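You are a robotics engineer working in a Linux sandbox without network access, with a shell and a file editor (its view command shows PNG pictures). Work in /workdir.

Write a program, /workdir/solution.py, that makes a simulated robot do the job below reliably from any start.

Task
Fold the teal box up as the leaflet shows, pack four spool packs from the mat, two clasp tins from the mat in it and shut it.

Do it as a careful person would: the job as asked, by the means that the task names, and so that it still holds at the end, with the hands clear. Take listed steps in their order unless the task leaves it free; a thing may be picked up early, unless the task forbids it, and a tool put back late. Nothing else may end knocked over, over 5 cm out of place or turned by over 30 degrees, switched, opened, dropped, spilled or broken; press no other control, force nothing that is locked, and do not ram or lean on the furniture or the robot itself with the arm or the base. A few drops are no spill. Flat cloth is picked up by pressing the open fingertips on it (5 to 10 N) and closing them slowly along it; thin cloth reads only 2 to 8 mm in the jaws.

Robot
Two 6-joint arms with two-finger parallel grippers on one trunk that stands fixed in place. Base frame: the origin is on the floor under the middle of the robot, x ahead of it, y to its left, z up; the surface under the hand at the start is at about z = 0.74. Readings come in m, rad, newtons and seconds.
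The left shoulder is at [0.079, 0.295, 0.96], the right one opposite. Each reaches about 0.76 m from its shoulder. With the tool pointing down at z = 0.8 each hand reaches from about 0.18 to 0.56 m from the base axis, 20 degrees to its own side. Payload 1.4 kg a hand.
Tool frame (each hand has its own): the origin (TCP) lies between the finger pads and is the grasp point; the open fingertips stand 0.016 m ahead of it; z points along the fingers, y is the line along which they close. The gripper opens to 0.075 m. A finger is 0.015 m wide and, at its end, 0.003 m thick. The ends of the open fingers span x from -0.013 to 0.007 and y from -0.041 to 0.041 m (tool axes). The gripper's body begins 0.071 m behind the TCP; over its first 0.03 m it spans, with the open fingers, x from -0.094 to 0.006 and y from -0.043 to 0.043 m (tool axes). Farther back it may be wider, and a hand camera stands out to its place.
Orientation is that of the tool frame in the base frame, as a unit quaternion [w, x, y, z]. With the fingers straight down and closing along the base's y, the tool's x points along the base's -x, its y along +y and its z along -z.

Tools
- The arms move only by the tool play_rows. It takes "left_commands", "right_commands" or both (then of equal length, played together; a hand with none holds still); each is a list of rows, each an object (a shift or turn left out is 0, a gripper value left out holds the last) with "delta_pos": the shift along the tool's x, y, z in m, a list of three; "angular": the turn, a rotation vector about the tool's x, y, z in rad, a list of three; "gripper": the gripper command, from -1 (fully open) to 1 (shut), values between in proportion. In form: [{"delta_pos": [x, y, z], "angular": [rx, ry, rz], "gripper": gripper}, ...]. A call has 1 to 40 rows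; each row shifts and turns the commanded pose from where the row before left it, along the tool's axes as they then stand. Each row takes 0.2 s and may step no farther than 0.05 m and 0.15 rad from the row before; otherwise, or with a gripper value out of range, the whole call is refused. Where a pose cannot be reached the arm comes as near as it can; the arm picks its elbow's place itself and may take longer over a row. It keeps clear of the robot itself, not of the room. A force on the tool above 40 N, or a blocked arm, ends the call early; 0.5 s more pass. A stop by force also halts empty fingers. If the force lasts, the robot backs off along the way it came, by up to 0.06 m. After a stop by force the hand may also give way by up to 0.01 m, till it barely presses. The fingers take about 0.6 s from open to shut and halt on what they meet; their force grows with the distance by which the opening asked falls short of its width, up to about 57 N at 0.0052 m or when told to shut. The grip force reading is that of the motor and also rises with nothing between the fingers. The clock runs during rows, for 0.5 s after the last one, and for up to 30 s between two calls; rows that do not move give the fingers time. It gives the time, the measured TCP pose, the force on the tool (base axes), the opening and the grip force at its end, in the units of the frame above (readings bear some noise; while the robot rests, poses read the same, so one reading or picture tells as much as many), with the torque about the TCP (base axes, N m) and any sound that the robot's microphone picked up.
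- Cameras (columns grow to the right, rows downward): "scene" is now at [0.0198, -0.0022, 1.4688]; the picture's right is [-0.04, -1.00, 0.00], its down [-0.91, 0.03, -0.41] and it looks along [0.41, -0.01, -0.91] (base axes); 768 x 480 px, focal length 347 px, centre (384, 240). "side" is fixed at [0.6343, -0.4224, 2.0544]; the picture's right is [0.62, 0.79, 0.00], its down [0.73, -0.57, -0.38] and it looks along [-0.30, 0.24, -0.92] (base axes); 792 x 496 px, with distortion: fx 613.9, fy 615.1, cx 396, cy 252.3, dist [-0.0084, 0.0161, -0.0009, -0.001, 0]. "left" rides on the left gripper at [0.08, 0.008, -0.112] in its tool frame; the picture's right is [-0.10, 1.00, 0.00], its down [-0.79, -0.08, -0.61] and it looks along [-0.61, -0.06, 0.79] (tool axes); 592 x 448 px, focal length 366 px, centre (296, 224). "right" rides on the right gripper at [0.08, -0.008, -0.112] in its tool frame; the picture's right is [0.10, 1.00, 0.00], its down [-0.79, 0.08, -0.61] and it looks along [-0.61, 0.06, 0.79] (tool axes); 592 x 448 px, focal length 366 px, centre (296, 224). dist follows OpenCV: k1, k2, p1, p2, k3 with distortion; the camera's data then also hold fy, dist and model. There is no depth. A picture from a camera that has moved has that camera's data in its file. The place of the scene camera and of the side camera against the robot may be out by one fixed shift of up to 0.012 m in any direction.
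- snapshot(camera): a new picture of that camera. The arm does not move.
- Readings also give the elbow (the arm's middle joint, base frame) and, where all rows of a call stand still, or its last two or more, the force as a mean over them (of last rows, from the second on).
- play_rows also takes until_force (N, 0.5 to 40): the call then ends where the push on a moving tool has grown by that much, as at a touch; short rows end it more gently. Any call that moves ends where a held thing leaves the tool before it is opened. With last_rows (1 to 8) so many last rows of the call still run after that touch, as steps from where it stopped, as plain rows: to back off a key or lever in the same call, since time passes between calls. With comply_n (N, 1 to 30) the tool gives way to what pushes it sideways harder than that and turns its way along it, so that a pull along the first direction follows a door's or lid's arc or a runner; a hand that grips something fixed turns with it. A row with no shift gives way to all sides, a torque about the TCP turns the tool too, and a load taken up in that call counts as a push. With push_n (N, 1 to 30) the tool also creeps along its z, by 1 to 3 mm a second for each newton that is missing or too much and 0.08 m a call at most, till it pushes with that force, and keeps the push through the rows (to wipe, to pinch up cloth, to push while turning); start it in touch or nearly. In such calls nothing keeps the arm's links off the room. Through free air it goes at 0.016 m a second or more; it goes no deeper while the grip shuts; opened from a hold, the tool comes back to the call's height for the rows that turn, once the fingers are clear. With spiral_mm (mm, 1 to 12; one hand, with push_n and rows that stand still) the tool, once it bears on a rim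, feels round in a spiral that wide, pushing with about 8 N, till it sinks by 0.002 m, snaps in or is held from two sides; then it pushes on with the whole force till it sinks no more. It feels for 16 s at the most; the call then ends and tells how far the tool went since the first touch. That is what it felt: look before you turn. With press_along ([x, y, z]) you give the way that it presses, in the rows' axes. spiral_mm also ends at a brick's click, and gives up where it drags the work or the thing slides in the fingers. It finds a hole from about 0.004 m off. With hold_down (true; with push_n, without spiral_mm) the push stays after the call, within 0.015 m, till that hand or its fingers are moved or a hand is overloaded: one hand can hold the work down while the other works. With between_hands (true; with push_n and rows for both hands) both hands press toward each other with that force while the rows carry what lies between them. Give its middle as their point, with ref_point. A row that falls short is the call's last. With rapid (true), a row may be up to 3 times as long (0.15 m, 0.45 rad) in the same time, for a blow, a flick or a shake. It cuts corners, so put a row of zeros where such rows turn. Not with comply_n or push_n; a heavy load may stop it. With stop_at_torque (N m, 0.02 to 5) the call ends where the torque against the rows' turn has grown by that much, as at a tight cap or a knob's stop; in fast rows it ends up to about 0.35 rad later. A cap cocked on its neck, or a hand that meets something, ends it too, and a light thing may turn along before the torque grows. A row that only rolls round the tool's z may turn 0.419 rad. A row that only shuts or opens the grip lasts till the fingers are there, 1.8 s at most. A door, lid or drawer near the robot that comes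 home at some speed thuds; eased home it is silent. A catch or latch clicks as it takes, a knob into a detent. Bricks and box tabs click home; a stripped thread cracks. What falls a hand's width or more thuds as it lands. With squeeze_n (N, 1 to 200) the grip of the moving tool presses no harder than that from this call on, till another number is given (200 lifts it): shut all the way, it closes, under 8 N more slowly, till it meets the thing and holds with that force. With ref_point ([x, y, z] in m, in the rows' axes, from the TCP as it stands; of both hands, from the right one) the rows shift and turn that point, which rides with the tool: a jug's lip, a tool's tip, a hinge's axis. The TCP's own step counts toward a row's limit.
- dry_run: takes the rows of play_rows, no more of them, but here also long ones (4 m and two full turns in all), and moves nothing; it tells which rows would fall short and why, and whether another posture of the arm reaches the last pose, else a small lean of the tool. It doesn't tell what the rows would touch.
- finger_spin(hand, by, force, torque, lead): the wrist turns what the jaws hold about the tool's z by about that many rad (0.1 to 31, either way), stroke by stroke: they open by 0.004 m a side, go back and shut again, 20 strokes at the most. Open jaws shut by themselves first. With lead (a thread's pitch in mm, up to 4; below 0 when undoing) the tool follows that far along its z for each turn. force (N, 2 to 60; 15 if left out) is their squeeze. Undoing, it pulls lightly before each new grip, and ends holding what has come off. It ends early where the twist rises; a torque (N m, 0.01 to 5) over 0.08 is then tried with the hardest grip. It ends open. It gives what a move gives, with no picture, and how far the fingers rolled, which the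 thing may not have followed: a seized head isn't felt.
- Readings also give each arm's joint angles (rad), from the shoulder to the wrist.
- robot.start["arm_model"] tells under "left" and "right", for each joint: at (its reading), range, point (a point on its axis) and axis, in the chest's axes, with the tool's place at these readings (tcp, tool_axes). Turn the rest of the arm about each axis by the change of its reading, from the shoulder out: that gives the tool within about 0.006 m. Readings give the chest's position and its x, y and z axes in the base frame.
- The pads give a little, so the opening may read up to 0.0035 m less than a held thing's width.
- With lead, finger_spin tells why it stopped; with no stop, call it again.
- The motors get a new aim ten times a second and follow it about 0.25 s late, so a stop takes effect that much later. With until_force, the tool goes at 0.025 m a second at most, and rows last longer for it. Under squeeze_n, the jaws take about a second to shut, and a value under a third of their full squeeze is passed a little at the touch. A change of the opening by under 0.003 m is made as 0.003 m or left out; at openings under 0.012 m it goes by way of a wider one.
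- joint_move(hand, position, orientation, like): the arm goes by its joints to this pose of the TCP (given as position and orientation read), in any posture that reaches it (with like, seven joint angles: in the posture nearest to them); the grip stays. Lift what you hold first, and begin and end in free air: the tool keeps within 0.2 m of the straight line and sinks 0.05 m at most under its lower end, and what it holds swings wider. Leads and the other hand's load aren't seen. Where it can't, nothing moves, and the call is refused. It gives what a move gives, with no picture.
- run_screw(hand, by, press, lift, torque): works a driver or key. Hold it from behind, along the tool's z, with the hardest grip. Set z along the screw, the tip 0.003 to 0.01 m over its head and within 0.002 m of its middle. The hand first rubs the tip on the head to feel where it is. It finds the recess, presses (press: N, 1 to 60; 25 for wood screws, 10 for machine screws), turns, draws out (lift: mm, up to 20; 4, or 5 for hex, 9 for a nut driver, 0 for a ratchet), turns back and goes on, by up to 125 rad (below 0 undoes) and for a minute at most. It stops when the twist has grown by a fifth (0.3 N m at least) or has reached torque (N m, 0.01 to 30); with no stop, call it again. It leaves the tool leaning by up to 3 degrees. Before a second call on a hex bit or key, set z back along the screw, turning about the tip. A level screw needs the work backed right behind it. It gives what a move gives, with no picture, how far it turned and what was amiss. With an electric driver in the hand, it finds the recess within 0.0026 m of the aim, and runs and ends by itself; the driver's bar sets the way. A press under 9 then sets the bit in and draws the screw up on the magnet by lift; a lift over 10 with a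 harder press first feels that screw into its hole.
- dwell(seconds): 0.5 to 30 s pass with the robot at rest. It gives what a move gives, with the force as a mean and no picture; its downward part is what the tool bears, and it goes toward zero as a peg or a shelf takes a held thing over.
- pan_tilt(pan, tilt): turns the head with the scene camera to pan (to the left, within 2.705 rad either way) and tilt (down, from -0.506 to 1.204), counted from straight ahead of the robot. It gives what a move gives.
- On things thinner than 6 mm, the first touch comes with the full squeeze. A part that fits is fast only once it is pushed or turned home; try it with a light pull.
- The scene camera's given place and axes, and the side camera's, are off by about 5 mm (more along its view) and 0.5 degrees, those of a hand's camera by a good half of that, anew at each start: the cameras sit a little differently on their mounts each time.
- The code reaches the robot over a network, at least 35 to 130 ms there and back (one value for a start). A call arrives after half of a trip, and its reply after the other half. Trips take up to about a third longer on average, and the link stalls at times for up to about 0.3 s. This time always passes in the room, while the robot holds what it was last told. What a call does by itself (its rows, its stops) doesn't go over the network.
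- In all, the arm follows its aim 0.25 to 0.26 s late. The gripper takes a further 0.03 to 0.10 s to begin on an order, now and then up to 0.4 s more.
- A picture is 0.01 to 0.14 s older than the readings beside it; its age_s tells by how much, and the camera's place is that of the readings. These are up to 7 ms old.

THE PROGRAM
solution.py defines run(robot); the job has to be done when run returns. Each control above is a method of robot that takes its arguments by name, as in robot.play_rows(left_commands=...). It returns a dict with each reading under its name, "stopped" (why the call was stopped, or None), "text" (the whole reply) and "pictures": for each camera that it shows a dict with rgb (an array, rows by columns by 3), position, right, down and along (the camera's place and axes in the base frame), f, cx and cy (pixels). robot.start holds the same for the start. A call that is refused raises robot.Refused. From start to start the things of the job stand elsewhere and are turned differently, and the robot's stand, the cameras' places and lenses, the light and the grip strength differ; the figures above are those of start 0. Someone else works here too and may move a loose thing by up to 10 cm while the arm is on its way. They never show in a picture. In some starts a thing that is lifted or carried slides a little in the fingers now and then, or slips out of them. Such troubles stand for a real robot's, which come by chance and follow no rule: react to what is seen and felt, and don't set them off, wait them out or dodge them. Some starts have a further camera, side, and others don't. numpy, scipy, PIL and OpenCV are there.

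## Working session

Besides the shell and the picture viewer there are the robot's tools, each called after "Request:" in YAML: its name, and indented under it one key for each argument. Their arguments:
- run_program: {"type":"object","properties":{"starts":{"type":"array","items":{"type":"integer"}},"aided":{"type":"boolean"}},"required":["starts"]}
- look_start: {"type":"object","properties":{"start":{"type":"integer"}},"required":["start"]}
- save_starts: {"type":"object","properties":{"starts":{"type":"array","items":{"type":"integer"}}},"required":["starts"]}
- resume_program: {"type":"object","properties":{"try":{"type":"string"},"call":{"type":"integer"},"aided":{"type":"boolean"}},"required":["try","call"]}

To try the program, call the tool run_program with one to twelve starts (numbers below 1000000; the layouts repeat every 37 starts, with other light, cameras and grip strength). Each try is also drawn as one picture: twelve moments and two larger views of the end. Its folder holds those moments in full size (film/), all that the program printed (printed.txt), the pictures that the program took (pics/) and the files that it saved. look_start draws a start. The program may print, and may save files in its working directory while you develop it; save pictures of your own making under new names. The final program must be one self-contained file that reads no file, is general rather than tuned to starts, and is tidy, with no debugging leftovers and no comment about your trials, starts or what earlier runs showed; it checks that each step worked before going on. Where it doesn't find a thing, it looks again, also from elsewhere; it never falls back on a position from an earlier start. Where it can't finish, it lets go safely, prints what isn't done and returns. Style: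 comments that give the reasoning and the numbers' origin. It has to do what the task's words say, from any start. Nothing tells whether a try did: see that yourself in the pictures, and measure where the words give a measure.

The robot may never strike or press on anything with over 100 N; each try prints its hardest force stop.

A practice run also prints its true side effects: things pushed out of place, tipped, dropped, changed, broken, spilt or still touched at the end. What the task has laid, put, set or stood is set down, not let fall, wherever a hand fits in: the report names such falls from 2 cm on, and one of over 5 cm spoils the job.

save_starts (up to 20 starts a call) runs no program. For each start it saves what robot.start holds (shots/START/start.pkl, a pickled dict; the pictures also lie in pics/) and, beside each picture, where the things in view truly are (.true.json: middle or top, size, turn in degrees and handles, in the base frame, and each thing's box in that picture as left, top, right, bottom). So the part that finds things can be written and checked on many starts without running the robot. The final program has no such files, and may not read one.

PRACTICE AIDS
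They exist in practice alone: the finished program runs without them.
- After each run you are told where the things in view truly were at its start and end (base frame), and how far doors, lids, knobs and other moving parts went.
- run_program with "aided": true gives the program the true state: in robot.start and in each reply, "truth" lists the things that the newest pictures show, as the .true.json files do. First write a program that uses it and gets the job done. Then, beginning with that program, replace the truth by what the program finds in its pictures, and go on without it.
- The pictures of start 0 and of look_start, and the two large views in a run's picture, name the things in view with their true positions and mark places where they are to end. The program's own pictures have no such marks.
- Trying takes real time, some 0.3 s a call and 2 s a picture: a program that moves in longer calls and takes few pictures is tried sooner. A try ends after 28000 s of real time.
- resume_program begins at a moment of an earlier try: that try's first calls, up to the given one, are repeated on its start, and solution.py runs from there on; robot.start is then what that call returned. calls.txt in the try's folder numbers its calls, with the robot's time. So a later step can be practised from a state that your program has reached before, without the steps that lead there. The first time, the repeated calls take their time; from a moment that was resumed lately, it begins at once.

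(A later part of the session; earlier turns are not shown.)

```bash
cd /workdir; sed -n 1,330p src/p7*
```

```text
# -------------------------------------------------------------------- strokes

PAD = 0.003  # the fingertips stand this much farther apart than the opening reads
OPEN = WIDE + PAD
AXLE = np.array([0, BOARD / 2])
SINK = -0.004  # aiming this far into what is touched covers the error of the hand's height
GENTLY = 0.004  # m a row at touch-down; faster, the knock reads near the 40 N stop
# A crease yields at about 0.2 N m, a fresh one at half as much again. Held for 5 s, it then
# rests at 0.59 of the angle it was bent to: a right angle takes 152 degrees.
HOLD = 25  # rows


class Crease:
    """A hinge line on the table and how a hand stands to it, with its jaws closing across the line.

    Points and forces in the plane across it are (outward, up). A tilt lifts the outer finger.
    """

    def __init__(self, place, outward, length, way):
        self.origin, self.outward, self.length = np.r_[place, 0], np.r_[outward, 0], length
        self.axis, self.flip = cross(self.outward, UP), way.flip
        self.R = upright(self.axis * way.flip, way.lean)

    def space(self, vector):
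        return self.outward * vector[0] + UP * vector[1]

    def jaws(self, inner, outer, on_inner=(0, 0), on_outer=(0, 0), shut=None):
        """Both fingertips and the force that each is to give; shut: a span to ask for instead of theirs."""
        across, a, b = np.subtract(outer, inner), self.space(on_inner), self.space(on_outer)
        gap = max(0, (np.hypot(*across) if shut is None else shut) - PAD)
        return Aim(self.origin + self.space(inner + across / 2), turn(self.axis, bearing(across)) @ self.R, gap,
                   wrench(a + b, cross(self.space(across / 2), b - a)))

    def finger(self, outer, tilt, force=(0, 0), span=PAD):
        """Only the outer fingertip works."""
        return self.jaws(outer - span * ray(tilt), outer, on_outer=force)

    def pinch(self, depth, tilt, span, height=SINK, press=0, pull=0, share=1, shut=None):
        """The inner fingertip presses on the card, depth inside the hinge."""
        inner, force = np.array([-depth, BOARD + height + 0.002 * max(0, ray(tilt)[1])]), np.array([-pull, -press])
        return self.jaws(inner, inner + span * ray(tilt), force * (1 + share) / 2, force * (1 - share) / 2, shut)

    def astride(self, tilt, radius, span=PAD, press=0):
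        """The panel lies between the fingers and along them, their tips at a radius from the hinge."""
        along, half = ray(90 + tilt), ray(tilt) * span / 2
        middle, force = AXLE + radius * along, -press * (along + (0, 1)) / 4
        return self.jaws(middle - half, middle + half, force, force)

    def tips(self, hand):
        """Where the inner and the outer fingertip are."""
        p, R, gap, _ = hand.pose()
        half = -self.flip * R[:, 1] * (gap + PAD) / 2
        return [np.array([(tip - self.origin) @ self.outward, tip[2]]) for tip in (p - half, p + half)]

    def measure(self, hand):
        """Depth, tilt and span, as pinch takes them."""
        inner, outer = self.tips(hand)
        return -inner[0], bearing(outer - inner), np.hypot(*(outer - inner))


def land(hand, crease, depth, span, press, over=0):
    """Set the inner fingertip on the card and the outer one on the table; gives depth, tilt and the press to keep."""
    tilt = -np.degrees(BOARD / span)
    hand.come(crease.pinch(depth, tilt, span, 0.035 + over))
    hand.go([crease.pinch(depth, tilt, span, 0.008)], speed=0.01)
    depth -= crease.measure(hand)[0] - depth  # friction leaves the tips some mm off; now that can be read
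    hand.go([crease.pinch(depth, tilt, span), crease.pinch(depth, tilt, span, press=press, share=0.3)], speed=GENTLY)
    # Jaws that shut along the table add some 13 N to the reading, which has to stay under the 40 N stop.
    return crease.measure(hand)[0], tilt, press - max(0, hand.load() - 22)


def let_go(hand, crease, press):
    depth, tilt, span = crease.measure(hand)
    depth = max(depth, 0)
    hand.relax()
    hand.go([crease.pinch(depth, tilt * 0.8, min(OPEN, span + 0.025), press=press / 3),
             crease.pinch(depth + 0.004, tilt / 2, OPEN, 0.004), crease.pinch(depth + 0.008, 0, OPEN, 0.012),
             crease.pinch(depth + 0.008, 0, OPEN, 0.06)], closing=0.012, turning=0.14, squeeze_n=200)


def prise(hand, crease, span, press, squeeze, pull, shut_by, top):
    """Lift a flat panel by friction on its cut edge, while the inner fingertip keeps the card down."""
    depth, tilt, eased = land(hand, crease, span - crease.length - 0.0065, span, press)
    shut = depth + crease.length - shut_by
    hand.go([crease.pinch(depth, tilt, span, press=eased, pull=pull, share=0.3, shut=shut)] * 3,
            closing=0.005, squeeze_n=squeeze)
    depth, _, span = crease.measure(hand)
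    hand.go([crease.pinch(depth, t, span, press=np.interp(t, (0, 6), (eased, press)), pull=pull, shut=shut)
             for t in np.arange(tilt + 1, top, 1.3)], closing=1, squeeze_n=squeeze)


def crack(hand, crease):
    """Take a fresh crease over its peak; the long pinch bears more before the edge slips."""
    prise(hand, crease, min(OPEN, crease.length + 0.03), press=19, squeeze=14, pull=4, shut_by=0.012, top=15)
    let_go(hand, crease, 19)


def lift(hand, crease, angle, top=42):
    """With the inner fingertip in the crease itself, the panel turns with the hand like a gripped bar."""
    rise = crease.length * ray(max(angle, 5))
    # The squeeze is only as hard as the inner fingertip's friction bears, till the panel rises against it.
    press, squeeze = (19, 14) if angle < 4 else (15, 12)
    depth, tilt, eased = land(hand, crease, 0.01, crease.length + 0.017, press, rise[1])
    grip = {'pull': 3.5, 'shut': rise[0] - 0.005}
    hand.go([crease.pinch(depth, tilt, crease.length + 0.017, press=eased, share=0.6, **grip)] * 3,
            closing=0.0045, squeeze_n=squeeze)
    depth, _, span = crease.measure(hand)
    aims = [crease.pinch(depth, t, span, press=np.interp(t, (0, 6, 12, 36), (eased, press, press, 11)), **grip)
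            for t in np.linspace(tilt, top, 20)[1:]]
    hand.go(aims + aims[-1:] * 8, closing=1, squeeze_n=squeeze)
    let_go(hand, crease, 11)


def overbend(hand, crease, radius, top):
    """Holding the upright panel by its faces, lay it over inward and come back."""
    aims = [crease.astride(t, radius, press=5) for t in np.linspace(0, top, 14)]
    hand.go(aims + aims[-1:] * HOLD, turning=0.11)
    hand.go([crease.astride(top / 2, radius, press=2), crease.astride(0, radius + 0.002),
             crease.astride(0, radius + 0.004, 0.043), crease.astride(0, crease.length + 0.025, 0.043)],
            speed=0.02, turning=0.12, closing=0.012)


def erect(hand, crease, angle, top):
    """Shut the jaws round a slanting panel while rising: its edge rides up the outer finger."""
    out, up = crease.length * ray(angle)
    overlap, span = min(0.026, up - 0.001), out + 0.02
    height = up - 0.001 - overlap
    hand.come(crease.pinch(0.008, -2, span, 0.03 + up))
    hand.go([crease.pinch(0.008, -2, span, height + 0.008)], speed=0.01)
    depth = 0.016 - crease.measure(hand)[0]
    hand.go([crease.pinch(depth, -2, span, height - 0.001, press=0 if height > 0 else 3)], speed=0.003)
    aims = []
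    for now in np.r_[np.arange(span - 0.004, 0.004, -0.0035), PAD]:
        edge = crease.length * ray(max(angle, bearing((now - PAD, overlap))))
        outer = min(edge[0] + BOARD / 2, (out + now) / 2 + 0.002)
        aims.append(crease.pinch(now - outer, -2, now, edge[1] - overlap - 0.007, press=4, share=0))
    hand.go(aims, closing=1, squeeze_n=200)
    overbend(hand, crease, crease.length - overlap - 0.003, top)


def take_upright(hand, crease, radius, squeeze=200):
    hand.come(crease.astride(0, crease.length + 0.025, 0.048))
    hand.go([crease.astride(0, radius, 0.048), crease.astride(0, radius)], closing=0.012, squeeze_n=squeeze)


def outer_panel(name, state, tries):
    """The next step for a side wall, a wing or the flap."""
    angle, panel = state[name], PANELS[name]
    # slack: how far from its middle the panel still has its full length
    length, slack = {'wall': (WALL, 0), 'wing': (WING, 0.02), 'flap': (FLAP, 0.03)}[name.split()[-1]]
    # The flap only has to lead into the box; it gets its last bend as the lid shuts.
    full = 22 if name == 'flap' else 63 if angle > 60 else 61
    others = box_points(state, [other for other in PANELS if other != name])
    standing = cKDTree(others[(others[:, 2] > 0.012) & bool(slack)])

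    def stroke(hand):
        top, along = hand.way.spot
        crease = Crease((panel.hinge + along * cross(panel.outward, UP))[:2], panel.outward[:2], length, hand.way)
        if angle < 4 and tries % 2:
            crack(hand, crease)
        elif angle < 17:  # any flatter, and the jaws of erect jam on the edge
            lift(hand, crease, angle)
        elif angle < 58:
            erect(hand, crease, angle, top)
        else:
            take_upright(hand, crease, length / 2)
            overbend(hand, crease, length / 2, top)

    def hindered(way):
        """A way costs more if it brings the hand within 0.01 of the panels that stand already on the lid."""
        hands = (hand_in_space(aim) for aim, in rehearse(stroke, [way])[::3])
        room = min((standing.query(centres)[0] - radii).min() for centres, radii in hands)
        return way._replace(cost=way.cost + abs(way.spot[1]) + np.clip(30 * (0.01 - room), 0, 0.6))

    # Where no hand reaches the full bend, a part of it at least gives a wall to carry the box by.
    tops = [(0, full), (0.5, 25)] if 17 <= angle < 58 and name.endswith('wall') else [(0, full)]
    leans = {0: 0, 15: 0.07, 30: 0.15, **({-12: 0.06} if angle < 17 else {43: 0.7})}  # and their costs
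    ways = [min(hindered(Way(cost + leans[lean], flip, lean, (top, along))) for along in {-slack, 0, slack})
            for cost, top in tops for flip in (1, -1) for lean in leans]
    leaves = {name: angle + 16 if angle < 17 else 0.59 * (90 + full)}
    if angle >= 17:  # a side wall's ears meet the flat panels beside them and are bent back a little
        leaves.update({ear: -8 for ear in HINGED if PANELS[ear].parent == name})
    return Step(name, stroke, [ways], EITHER_HAND, leaves)


def pin_ways(spots, state):
    """Shut fingers that press on one of these spots, from any side that the box leaves free."""
    card, ways = cKDTree(box_points(state)), []
    for spot, heading, lean in product(spots, range(0, 360, 60), (12, 30)):
        aim = Aim(np.array(spot), upright(np.r_[ray(heading), 0], lean), 0)
        centres, radii = hand_in_space(aim)
        if (card.query(centres)[0] - radii)[centres[:, 2] > spot[2] + 0.015].min() > 0.006:
            ways.append(Way(lean / 600, spot=aim))
    return ways


def pin(hand, aim, press):
    hand.come(raised(aim, 0.08))
    hand.go([raised(aim, 0.008)], speed=0.012)
    hand.go([raised(aim, SINK), raised(aim, SINK)._replace(push=wrench(-UP * press))], speed=GENTLY)


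def unpin(hand):
    aim = hand.aim._replace(push=NO_PUSH)
    hand.go([aim, raised(aim, 0.08)], speed=0.02)


def fold_ear(name, state, tries):
    """Grip the ear by its faces and roll the wrist, while the other hand keeps the blank from turning."""
    end, which, _ = name.split()
    s, t = ENDS[end], 1 if which == 'front' else -1
    corner, wall, angle = np.array([s * SIDE_HINGE, t * EAR_HINGE, BOARD / 2]), state[end + ' wall'], state[name]
    top = 153 + (4 * tries if angle > 60 else 0)

    def stroke(hand, helper):
        flip, lean = hand.way.flip, hand.way.lean

        def on_ear(wall, angle, gap=0, height=0, torque=0):
            tilt = turn(Y * -s, wall)
            up, inward = tilt @ X * s, tilt @ UP
            along = Y * t * ray(angle)[0] + inward * ray(angle)[1]
            # The fingers widen toward the tool's -x; that side has to stay clear of the wall.
            p = corner + up * (0.029 + height) + along * (0.05 if flip > 0 else 0.043)
            R = np.array([along * flip, cross(-up, along * flip), -up]).T @ turn(Y, -lean)
            return Aim(p, R, gap, wrench((0, 0, 0), cross(Y * t, inward) * torque))

        hand.come(on_ear(wall, angle, 0.04, 0.045))
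        pin(helper, helper.way.spot, 11)
        hand.go([on_ear(wall, angle, 0.04)] + [on_ear(wall, angle)] * 2, closing=0.012, squeeze_n=200)
        aims = [on_ear(87, a, torque=0.25) for a in np.arange(top, angle, -6)[::-1]]
        hand.go(aims + aims[-1:] * HOLD, turning=0.12)
        hand.go([on_ear(87, a) for a in np.linspace(top, 90, 8)] + [on_ear(87, 90, 0.025), on_ear(87, 90, 0.025, 0.045)],
                turning=0.14, closing=0.012)
        unpin(helper)

    grips = [Way(0.02 * (flip < 0) + lean / 400, flip, lean) for flip in (1, -1) for lean in (0, 10, 20)]
    spots = [(x, y, BOARD) for x in (-0.055, 0.055) for y in (0.175, 0.12, -0.19, -0.27)
             if np.hypot(x - corner[0], y - corner[1]) > 0.095]
    return Step(name, stroke, [grips, pin_ways(spots, state)], EITHER_WAY_ROUND, {name: 0.59 * top})


# The front is a chain of three panels. Its strokes are made from outside by a hand that leans
# far out (LOW), so that its finger gets under the card and the edge slides along it.
LOW = -50
FRONT = TOP_HINGE - FRONT_HINGE
FRONT_WAYS = [Way(0, -1, 20), Way(0.1, -1, 8), Way(0.1, -1, 30)]
RIGHT_AND_LEFT, LEFT_AND_RIGHT = [('right', 'left')], [('left', 'right')]


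def crease_wall_top(state):
    """Of two fresh creases only the first to yield is bent, and that has to be the wall top's. One hand
    prises up the edge; the other gets under it and bends it up while the first pins the front wall."""
    length = INNER_END - TOP_HINGE

    def stroke(hand, helper):
        own = Crease((-0.028, TOP_HINGE), (0, 1), length, hand.way)
        beside = Crease((0.052, TOP_HINGE), (0, 1), length, helper.way)

        def free(tip):
            return beside.finger(np.array(tip), LOW, span=0.04)

        def under(angle, share):
            tip = AXLE + length * ray(angle) + BOARD / 2 * ray(angle - 90) - 0.013 * ray(max(angle, 90 + LOW))
            return beside.finger(tip, LOW, share * 4.7 * ray(angle + 90), 0.04)

        helper.come(free((0.11, 0.07)))
        prise(hand, own, OPEN, press=17, squeeze=12, pull=3, shut_by=0.01, top=17)
        helper.go([free((0.078, 0.02))])
        helper.go([free((0.066, 0.007)), free((0.052, 0.007)), under(19, 0)], speed=0.007)
        # The inner fingertip may have crept over the crease, so the pin is set anew, well behind it.
        depth, _, span = own.measure(hand)
        hand.relax()
        hand.go([own.pinch(depth + 0.002, 17, min(OPEN, span + 0.012), press=8), own.pinch(depth + 0.004, 17, OPEN, 0.01),
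                 own.pinch(depth + 0.004, 10, OPEN, 0.04)], speed=0.008, squeeze_n=200)
        hand.go([own.pinch(0.021, 12, PAD, 0.04), own.pinch(0.021, 12, PAD, 0.02)], closing=0.015)
        hand.go([own.pinch(0.021, 12, PAD, 0.004, press=3), own.pinch(0.021, 12, PAD, press=17)], speed=GENTLY)
        helper.go([under(*stage) for stage in np.linspace((20, 0.6), (56, 1.1), 12)] + [under(56, 1.1)] * 15)
        helper.go([under(45, 0.5), under(25, 0), free((0.075, 0.012)), free((0.11, 0.09))])
        unpin(hand)

    return Step('wall top', stroke, [FRONT_WAYS, [Way(0, -1, 0), Way(0.1, -1, 15)]], RIGHT_AND_LEFT,
                {'front wall': state['front wall'], 'wall top': 28, 'inner wall': 0})


BRACE_WAYS = [Way(0, -1, 24), Way(0.05, -1, 33)]


def brace(hand):
    """One fingertip pins the base, the other keeps the near wall from being pushed open."""
    crease = Crease((-SIDE_HINGE, -0.035), (-1, 0), WALL, hand.way)
    hand.come(crease.pinch(0.051, 0, OPEN, 0.085))
    hand.go([crease.pinch(0.051, 0, OPEN, 0.008)], speed=0.012)
    hand.go([crease.pinch(0.051, 3, OPEN), crease.pinch(0.051, 3, OPEN, press=16)], speed=GENTLY)
    depth = crease.measure(hand)[0]
    # Only up to a right angle: leaning in, the wall's edge would be in the wall top's way.
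    hand.go([crease.pinch(depth, 3, depth + PAD + 0.0035, press=16)])
    return crease


def unbrace(hand, crease):
    depth = crease.measure(hand)[0]
    clear = crease.pinch(depth, 0, OPEN, 0.004)
    back = -clear.R[:, 2] * (1, 1, 0)
    hand.go([crease.pinch(depth, 0, OPEN, -0.002), clear, clear._replace(p=clear.p + UP * 0.07 + back * 0.03),
             clear._replace(p=clear.p + UP * 0.09 + back * 0.12)], closing=0.012)


def fold_front_over(state):
    """One finger sweeps the whole front up against the ears, and the wall top on over them."""
    start, length = max(0, state['front wall']), INNER_END - TOP_HINGE
    bent = state['wall top'] + state['inner wall']

    def tip(wall, top):
        # Till the front stands, an error of the force shows as one of the overlap; so that is ample at first.
        overlap = np.interp(wall + top, (130, 180), (0.021, 0.015))
        return (AXLE + FRONT * ray(wall) + length * ray(wall + top) + 0.004 * ray(wall + top - 90)
                - overlap * ray(max(wall + top, 90 + LOW)))

    def stroke(hand, helper):
        crease = Crease((0.014, FRONT_HINGE), (0, 1), FRONT, hand.way)  # off the middle, clear of the helper

        def pushing(point, force=(0, 0)):
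            return crease.finger(point, LOW, force, 0.055)  # the other finger has to stay clear of the card's edge

        braced = brace(helper)
        first = np.array([tip(start, bent)[0], max(0.011, tip(start, bent)[1] - 0.008)])
        hand.come(pushing(first + (0.07, 0.08)))
        hand.go([pushing(first + shift) for shift in ((0.05, 0.02), (0.035, 0), (0, 0))], speed=0.012)
```

```bash
cd /workdir; sed -n 331,612p src/p7*
```

```text
        # Under the force that lifts the front wall, the wall top gives by some 22 degrees.
        stages = [(8, bent + 15, 2.6), *[(wall, bent + 22, force) for wall, force in ((22, 3.4), (42, 3), (65, 3), (86, 3))],
                  (89, max(62, bent + 22), 4.6), (89, 80, 5.5), (89, 97, 5.8), (89, 108, 6.3)]
        last, trim = (start, bent), np.zeros(2)
        for *angles, force in (stage for stage in stages if stage[0] > start):
            hand.go([pushing(tip(wall, top), force * ray(wall + top + 90) + trim)
                     for wall, top in np.linspace(last, angles, 5)[1:]])
            # The creases' forces are only roughly known; what is missing shows as a lag of the finger.
            last, trim = angles, np.clip(trim + 80 * (tip(*angles) - crease.tips(hand)[1]), -2, 2)
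        hand.go([pushing(tip(*last), 6.3 * ray(sum(last) + 90) + trim)] * 15)
        hand.go([pushing(tip(88, 70), 3 * ray(250)), pushing(tip(70, 60), 2 * ray(220)),
                 pushing(tip(50, 52)), pushing(tip(50, 52) + (0.04, 0.04))])
        unbrace(helper, braced)

    return Step('front wall', stroke, [FRONT_WAYS, BRACE_WAYS], LEFT_AND_RIGHT,
                {'front wall': 52, 'wall top': 56, 'inner wall': 5})


def squeeze_home(hand, crease):
    """The tabs scrape over the base to their slots, and both have to click."""
    for inner, tilt, push in (((-0.03, 0.018), -10, (5, -3)), ((-0.031, 0.012), -4, (4, -3))):
        outer = inner + ray(tilt) * (BOARD / 2 - inner[0]) / ray(tilt)[0]
        hand.go([crease.jaws(inner, outer, push, (-4, 0))], speed=0.006, closing=0.007)

    def astride(span, height, press=0):
        return crease.jaws((out - max(span, 0.01), height), (out, height), shut=span)._replace(push=wrench(-UP * press))

    out = crease.tips(hand)[1][0]
    for span in (0.024, 0.019, 0.015, 0.012):
        hand.go([astride(span, 0.011, 3)] * 3, squeeze_n=200)
    # The jaws' own friction would keep the tabs from dropping, so they push down while they squeeze:
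    # hard and low to bring the tabs over the slots, then lightly from higher up to stroke them in.
    for squeeze, height in ((26, 0.016), (14, 0.03), (34, 0.016), (18, 0.03)):
        if hand.clicks() < 2:
            out = sum(crease.tips(hand))[0] / 2 + 0.005
            hand.go([astride(0.019, 0.012), astride(0.019, height)], squeeze_n=200)
            hand.go([astride(PAD, height)] * 5 + [astride(PAD, height - 0.005, 16)] * 6
                    + [astride(PAD, height - 0.005)] * 2, closing=1, squeeze_n=squeeze)
            hand.relax()
    # Wide open, lest an inner wall that did not catch hooks on the finger.
    aim = astride(0.01, 0.012)._replace(gap=0.065)
    hand.go([aim, raised(aim, 0.09)], squeeze_n=200)


def tuck_front(state):
    """The outer finger stands the front wall up, the inner one folds the inner wall down over the ears."""
    start = min(state['front wall'], 66)

    def tip(wall):
        return AXLE + FRONT * ray(wall) + BOARD / 2 * ray(wall - 90) - 0.012 * ray(max(wall, 90 + LOW))

    def stroke(hand, helper):
        crease = Crease((0, FRONT_HINGE), (0, 1), FRONT, hand.way)
        braced = brace(helper)
        first = np.maximum(tip(start) - (0, 0.008), 0.006)
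        hand.come(crease.finger(first + (0.05, 0.08), LOW, span=OPEN))
        hand.go([crease.finger(first + shift, LOW, span=OPEN) for shift in ((0.04, 0.03), (0.025, 0), (0, 0))])
        trim = np.zeros(2)
        for walls in (np.linspace(start, 70, 4), np.linspace(70, 86, 4)):
            hand.go([crease.finger(tip(wall), LOW, 4.4 * ray(wall + 90) + trim, OPEN) for wall in walls[1:]])
            trim = np.clip(trim + 150 * (tip(walls[-1]) - crease.tips(hand)[1]), -3, 3)
        lift_by = trim[1]
        # slope: of the inner wall, below level. Past 90 the front wall would lever the ears inward.
        for slope, wall, force in ((-30, 87, 0), (-15, 87, 1), (0, 88, 3), (15, 89, 6), (30, 90, 7), (45, 90, 7)):
            ridge = AXLE + FRONT * ray(wall) - (INNER_HINGE - TOP_HINGE) * ray(min(slope, 5))
            inner = ridge - np.interp(slope, (0, 56), (0.03, 0.034)) * ray(slope) + BOARD / 2 * ray(90 + slope)
            across, normal = ray(np.interp(slope, (-25, 0, 30, 60), (LOW, -36, -24, -12))), ray(wall - 90)
            outer = inner + across * ((AXLE - inner) @ normal + BOARD / 2) / (across @ normal)
            on_inner = force * ray(slope - 90)
            # The outer finger gives what is then missing of the front crease's 0.2 N m.
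            on_outer = max(0, (0.2 - inner[0] * on_inner[1] + inner[1] * on_inner[0]) / max(0.03, outer[1]))
            on_outer = -on_outer * normal * np.interp(slope, (0, 55), (1, 0.7)) + (0, lift_by)
            hand.go([crease.jaws(inner, outer, on_inner, on_outer)], closing=0.007)
            lift_by = np.clip(lift_by + 150 * (outer - crease.tips(hand)[1])[1], -6, 3)
        unbrace(helper, braced)
        helper.leave()
        squeeze_home(hand, crease)

    return Step('inner wall', stroke, [FRONT_WAYS, BRACE_WAYS], LEFT_AND_RIGHT, {'front wall': 90, **TUCKED})


def seat_front(tries):
    """For an inner wall that is down but has not caught: press on the wall top, or squeeze again."""
    def press(hand):
        # The fingertips lie across the wall and a little aslant, so that they bear on its inner edge.
        ridge = np.array([0, FRONT_HINGE - 0.006 + 0.003 * hand.way.flip, FRONT + 0.005])
        pin(hand, Aim(ridge, upright(Y * hand.way.flip, hand.way.lean), 0.03), 20)
        hand.go([hand.aim] * 10)
        unpin(hand)

    def squeeze(hand):
        crease = Crease((0, FRONT_HINGE), (0, 1), FRONT, hand.way)
        hand.come(crease.jaws((-0.048, 0.085), (0.015, 0.085)))
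        hand.go([crease.jaws((-0.048, 0.02), (0.015, 0.018))], speed=0.01)
        squeeze_home(hand, crease)

    if tries % 2:
        stroke, ways = squeeze, [Way(lean / 300, flip, lean) for flip in (1, -1) for lean in (10, 20)]
    else:
        stroke, ways = press, [Way(0, -1, 3), Way(0.05, -1, 12), Way(0, 1, -3), Way(0.05, 1, -12)]
    return Step('tabs', stroke, [ways], EITHER_HAND, {'front wall': 90, **TUCKED})


def lid_end(wall, lid):
    """Where the lid ends, seen from the back wall's hinge."""
    return AXLE + (-FRONT_HINGE - LID_HINGE) * ray(wall) + LID * ray(wall + lid)


def raise_back_wall(state):
    """Lift the lid by its flap while the other hand pins the base: the back wall's crease bears the most."""
    def stroke(hand, helper):
        crease = Crease((-0.02, -FRONT_HINGE), (0, -1), FLAP, hand.way)

        def holding(wall, tilt, radius=0.022, span=PAD, share=1):
            middle, half = lid_end(wall, wall / 10) + radius * ray(90 + tilt), ray(tilt) * span / 2
            return crease.jaws(middle - half, middle + half, *[share * 0.7 * ray(wall + 90)] * 2)

        start, tilt = state['back wall'], np.clip(state['flap'] - 90, -12, 10)
        hand.come(holding(start, tilt, 0.07, 0.05, 0))
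        pin(helper, helper.way.spot, 11)
        hand.go([holding(start, tilt, span=0.05, share=0), holding(start, 0, share=0)], closing=0.012, squeeze_n=200)
        aims = [holding(wall, np.interp(wall, (35, 88), (10, 38))) for wall in np.linspace(start, 88, 23)]
        hand.go(aims + aims[-1:] * 15)
        hand.go([holding(75, 45), holding(62, 30, share=0.3), holding(52, 25, share=0),
                 holding(52, 25, span=0.043, share=0), holding(52, 25, 0.075, 0.043, 0)], closing=0.012)
        unpin(helper)

    spots = [(x, y, BOARD) for x in (-0.04, 0.04) for y in (0, 0.025)]
    grips = [Way(0, 1, 22), Way(0.05, 1, 10), Way(0.05, 1, 32)]
    return Step('back wall', stroke, [grips, pin_ways(spots, state)], RIGHT_AND_LEFT,
                {'back wall': 35, 'lid': 0, 'flap': state['flap']})


def slide(state, target):
    """Take the box to a pose by an upright side wall; a flat blank is dragged, and cannot be turned."""
    here, there = frame_of(state), Frame(*target)
    walls = [s for end, s in ENDS.items() if state[end + ' wall'] > 58]

    def moved(aim, share):
        between = Frame(*(pose_of(state) + (target - pose_of(state)) * share))
        return here.inward(between.outward(aim))

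    def carry(hand):
        s, y = hand.way.spot
        crease = Crease((s * SIDE_HINGE, y), (s, 0), WALL, hand.way)
        hand.come(crease.astride(0, 0.075, 0.04))
        hand.go([crease.astride(0, 0.032, 0.04), crease.astride(0, 0.032)], closing=0.01, squeeze_n=25)
        hand.go([moved(crease.astride(0, 0.032), share) for share in np.linspace(0.2, 1, 5)], speed=0.012, turning=0.05)
        hand.go([moved(crease.astride(0, radius, 0.034), 1) for radius in (0.032, 0.08)], closing=0.01, squeeze_n=200)

    def drag(hand):
        # The fingertips hold on card a little better than card holds on the table, and need that much push.
        aim, course = raised(hand.way.spot, SINK), here.R.T @ (there.origin - here.origin)
        push = wrench(12 * (0.5 * course / max(np.linalg.norm(course), 0.001) - UP))
        pin(hand, hand.way.spot, 12)
        hand.go([moved(aim, share)._replace(push=push) for share in (0, 0.5, 1, 1)], speed=0.008)
        unpin(hand)

    leaves = dict(zip(('x', 'y', 'yaw'), target))
    if walls:
        ways = [Way(lean / 300 + abs(y), flip, lean, (s, y)) for s in walls for y in (0, -0.035, 0.035)
                for flip in (1, -1) for lean in (0, 22)]
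        return Step('carry', carry, [ways], EITHER_HAND, leaves)
    spots = [(x, -0.06, BOARD) for x in (-0.04, 0.04)]
    return Step('drag', drag, [pin_ways(spots, state)], EITHER_HAND, leaves)


SHUT = {'back wall': 89, 'lid': 92, 'flap': 87}


def sweep_lid(hand, helper, start, rest):
    """One finger sweeps the lid over from behind, while the other hand pins the box by a packed item."""
    back = Crease((-0.01, -FRONT_HINGE), (0, -1), LID, hand.way)

    def behind(angle, force, off=0):
        """angle: of the lid, from where it lay flat. The back wall yields first, up to its stop."""
        wall, slope = min(90, angle - max(0, angle - 50) * 0.2), np.interp(angle, (35, 90, 150), (65, 68, 58))
        along, short = max(angle, slope), np.interp(angle, (100, 155), (0.022, 0.06))
        tip = lid_end(wall, angle - wall) - short * ray(along) + (0.005 + off) * ray(along - 90)
        return back.finger(tip, slope - 90, force * ray(angle + 90))

    top = Crease((rest.x, rest.y + 0.008), (0, 1), LID, helper.way)
    pin(helper, top.finger(np.array([0, rest.foot + rest.kind.height]), -40), 9)
    hand.come(behind(start + 8, 0, 0.09))
    hand.go([behind(start, 0, 0.03), behind(start, 0)])
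    hand.go([behind(angle, 1.5 if angle < 100 else 2.5) for angle in np.arange(130, start - 6, -5)[::-1]])
    aim = helper.aim._replace(push=NO_PUSH)
    helper.go([aim, shifted(aim, (0, 0.045, 0.035)), shifted(aim, (0, 0.15, 0.06))], speed=0.02)
    hand.go([behind(angle, 2.5) for angle in (134, 138, 143)])
    if hand.pose().p[2] > hand.aim.p[2] + 0.011:
        raise Setback('the wings do not go in')


def stand_back_wall(hand, helper):
    """A lid that has been down once gives before the back wall does, and its wings would catch on
    the ears. So it is pushed close to its crease, while the other hand backs the front wall."""
    back = Crease((-0.01, -FRONT_HINGE), (0, -1), LID, hand.way)
    front = Crease((0, FRONT_HINGE), (0, 1), LID, helper.way)

    def at_root(wall, off=0):
        lid, force = np.interp(wall, (45, 90), (50, 64)), np.interp(wall, (45, 90), (0, 5.5))
        tip = lid_end(wall, lid) - (LID - 0.015) * ray(wall + lid) + (0.003 + off) * ray(wall + lid - 90)
        return back.finger(tip, np.interp(wall, (50, 75), (-42, -28)), force * ray(wall + lid + 82))

    away, near, against = (front.finger(np.array(tip), -40) for tip in ((0.08, 0.08), (0.025, 0.03), (0.003, 0.03)))
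    helper.come(away)
    helper.go([near, against], speed=0.01)
    hand.come(raised(at_root(35, 0.08), 0.05))
    hand.go([at_root(35, 0.02)])
    hand.go([at_root(wall) for wall in np.linspace(35, 90, 16)] + [at_root(90)] * 3)
    helper.go([near, shifted(away, (0, 0.05, 0))])


def tuck_lid(hand, helper):
    """The lid leans over the box. The other hand takes it over, leads the flap inside and
    presses the lid down, while the hand that brought it there backs the box."""
    back = Crease((-0.01, -FRONT_HINGE), (0, -1), LID, hand.way)
    front = Crease((0, FRONT_HINGE), (0, 1), LID, helper.way)
    trim = np.zeros(3)

    def backing(out, up, force=0):
        return back.finger(np.array([out, up]), -15, (-force, 0))

    def on_lid(slope, short, off=0):
        """slope: of the lid, above level."""
        return (-2 * FRONT_HINGE, WALL + 0.002) + (LID - short) * ray(slope) + (0.002 + off) * ray(slope + 90)

    def on_flap(slope, flap, radius, force, press=1, off=0):
        outer = on_lid(slope, 0, -0.002) + radius * ray(slope - flap) + (0.002 + off) * ray(slope - flap + 90)
        return front.jaws(on_lid(slope, 0.016, off), outer, press * ray(slope - 90), force * ray(slope - flap - 90))

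    def pressing(slope, force):
        return front.jaws(on_lid(slope, 0.016), on_lid(slope, 0.016) + 0.05 * ray(-13), (0, -force))

    def lead(aim, backed=None, gain=0.5):
        helper.go([shifted(aim, trim)], partner=None if backed is None else backing(0.006, 0.035, backed),
                  speed=0.007, closing=0.006)
        trim[:] = np.clip(trim + gain * (aim.p - helper.pose().p), -0.012, 0.012)

    near = on_flap(32, 68, 0.028, 0, 0, 0.012)
    helper.come(shifted(near, (0, 0.11, 0.05)))  # the way to the flap leads over its edge
    helper.go([shifted(near, (0, 0.02, 0.035))])
    lead(near)
    lead(on_flap(31, 70, 0.028, 0, 0.7))
    hand.go([shifted(hand.aim, (0, -0.02, 0.025))._replace(push=NO_PUSH), backing(0.035, 0.09),
             backing(0.025, 0.035), backing(0.007, 0.035)])
    # The flap's edge clears the inner wall only from 98 degrees on; past 115 it would stay bent too far.
    # It is kept bent till it is 0.02 deep in the box, as the lid bobs up when the flap is let go.
    for slope, flap, radius, force in ((29, 85, 0.028, 1.5), (26, 100, 0.028, 3), (22, 108, 0.028, 4), (18, 108, 0.028, 4),
                                       (14, 106, 0.025, 4), (11, 102, 0.02, 3), (8, 98, 0.015, 3)):
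        lead(on_flap(slope, flap, radius, force, 1 if slope > 12 else 2), 0.7 * force)
    for slope, force in ((6, 2), (2, 3), (0, 5), (0, 8)):
        lead(pressing(slope, force), 3, 0.3)
    helper.go([helper.aim] * HOLD)
    aim = helper.aim._replace(push=NO_PUSH)
    helper.go([aim, raised(aim, 0.04)], speed=0.004)
    hand.go([backing(0.03, 0.035), backing(0.04, 0.12)], speed=0.008)


def shut_lid(state, packed):
    start = state['back wall'] + state['lid']
    rest = min(packed, key=lambda item: (item.kind is not PACK, abs(item.y) > 0.03, item.x))

    def stroke(hand, helper):
        if start < 82:
            sweep_lid(hand, helper, start, rest)
        else:
            stand_back_wall(hand, helper)
        tuck_lid(hand, helper)

    sweeps = [Way(0, 1, 22), Way(0.05, 1, 10), Way(0.05, 1, 32)]
    return Step('lid', stroke, [sweeps, [Way(0, -1, 13), Way(0.05, -1, 3), Way(0.05, -1, 25)]], RIGHT_AND_LEFT, SHUT)


def press_lid(state):
    """For a lid whose flap is inside but not all the way down."""
    def stroke(hand):
        pin(hand, hand.way.spot, 8)
        hand.go([hand.aim] * HOLD)
        unpin(hand)

    return Step('lid', stroke, [pin_ways([(0, 0.05, WALL + BOARD)], {**state, **SHUT})], EITHER_HAND, SHUT)
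```

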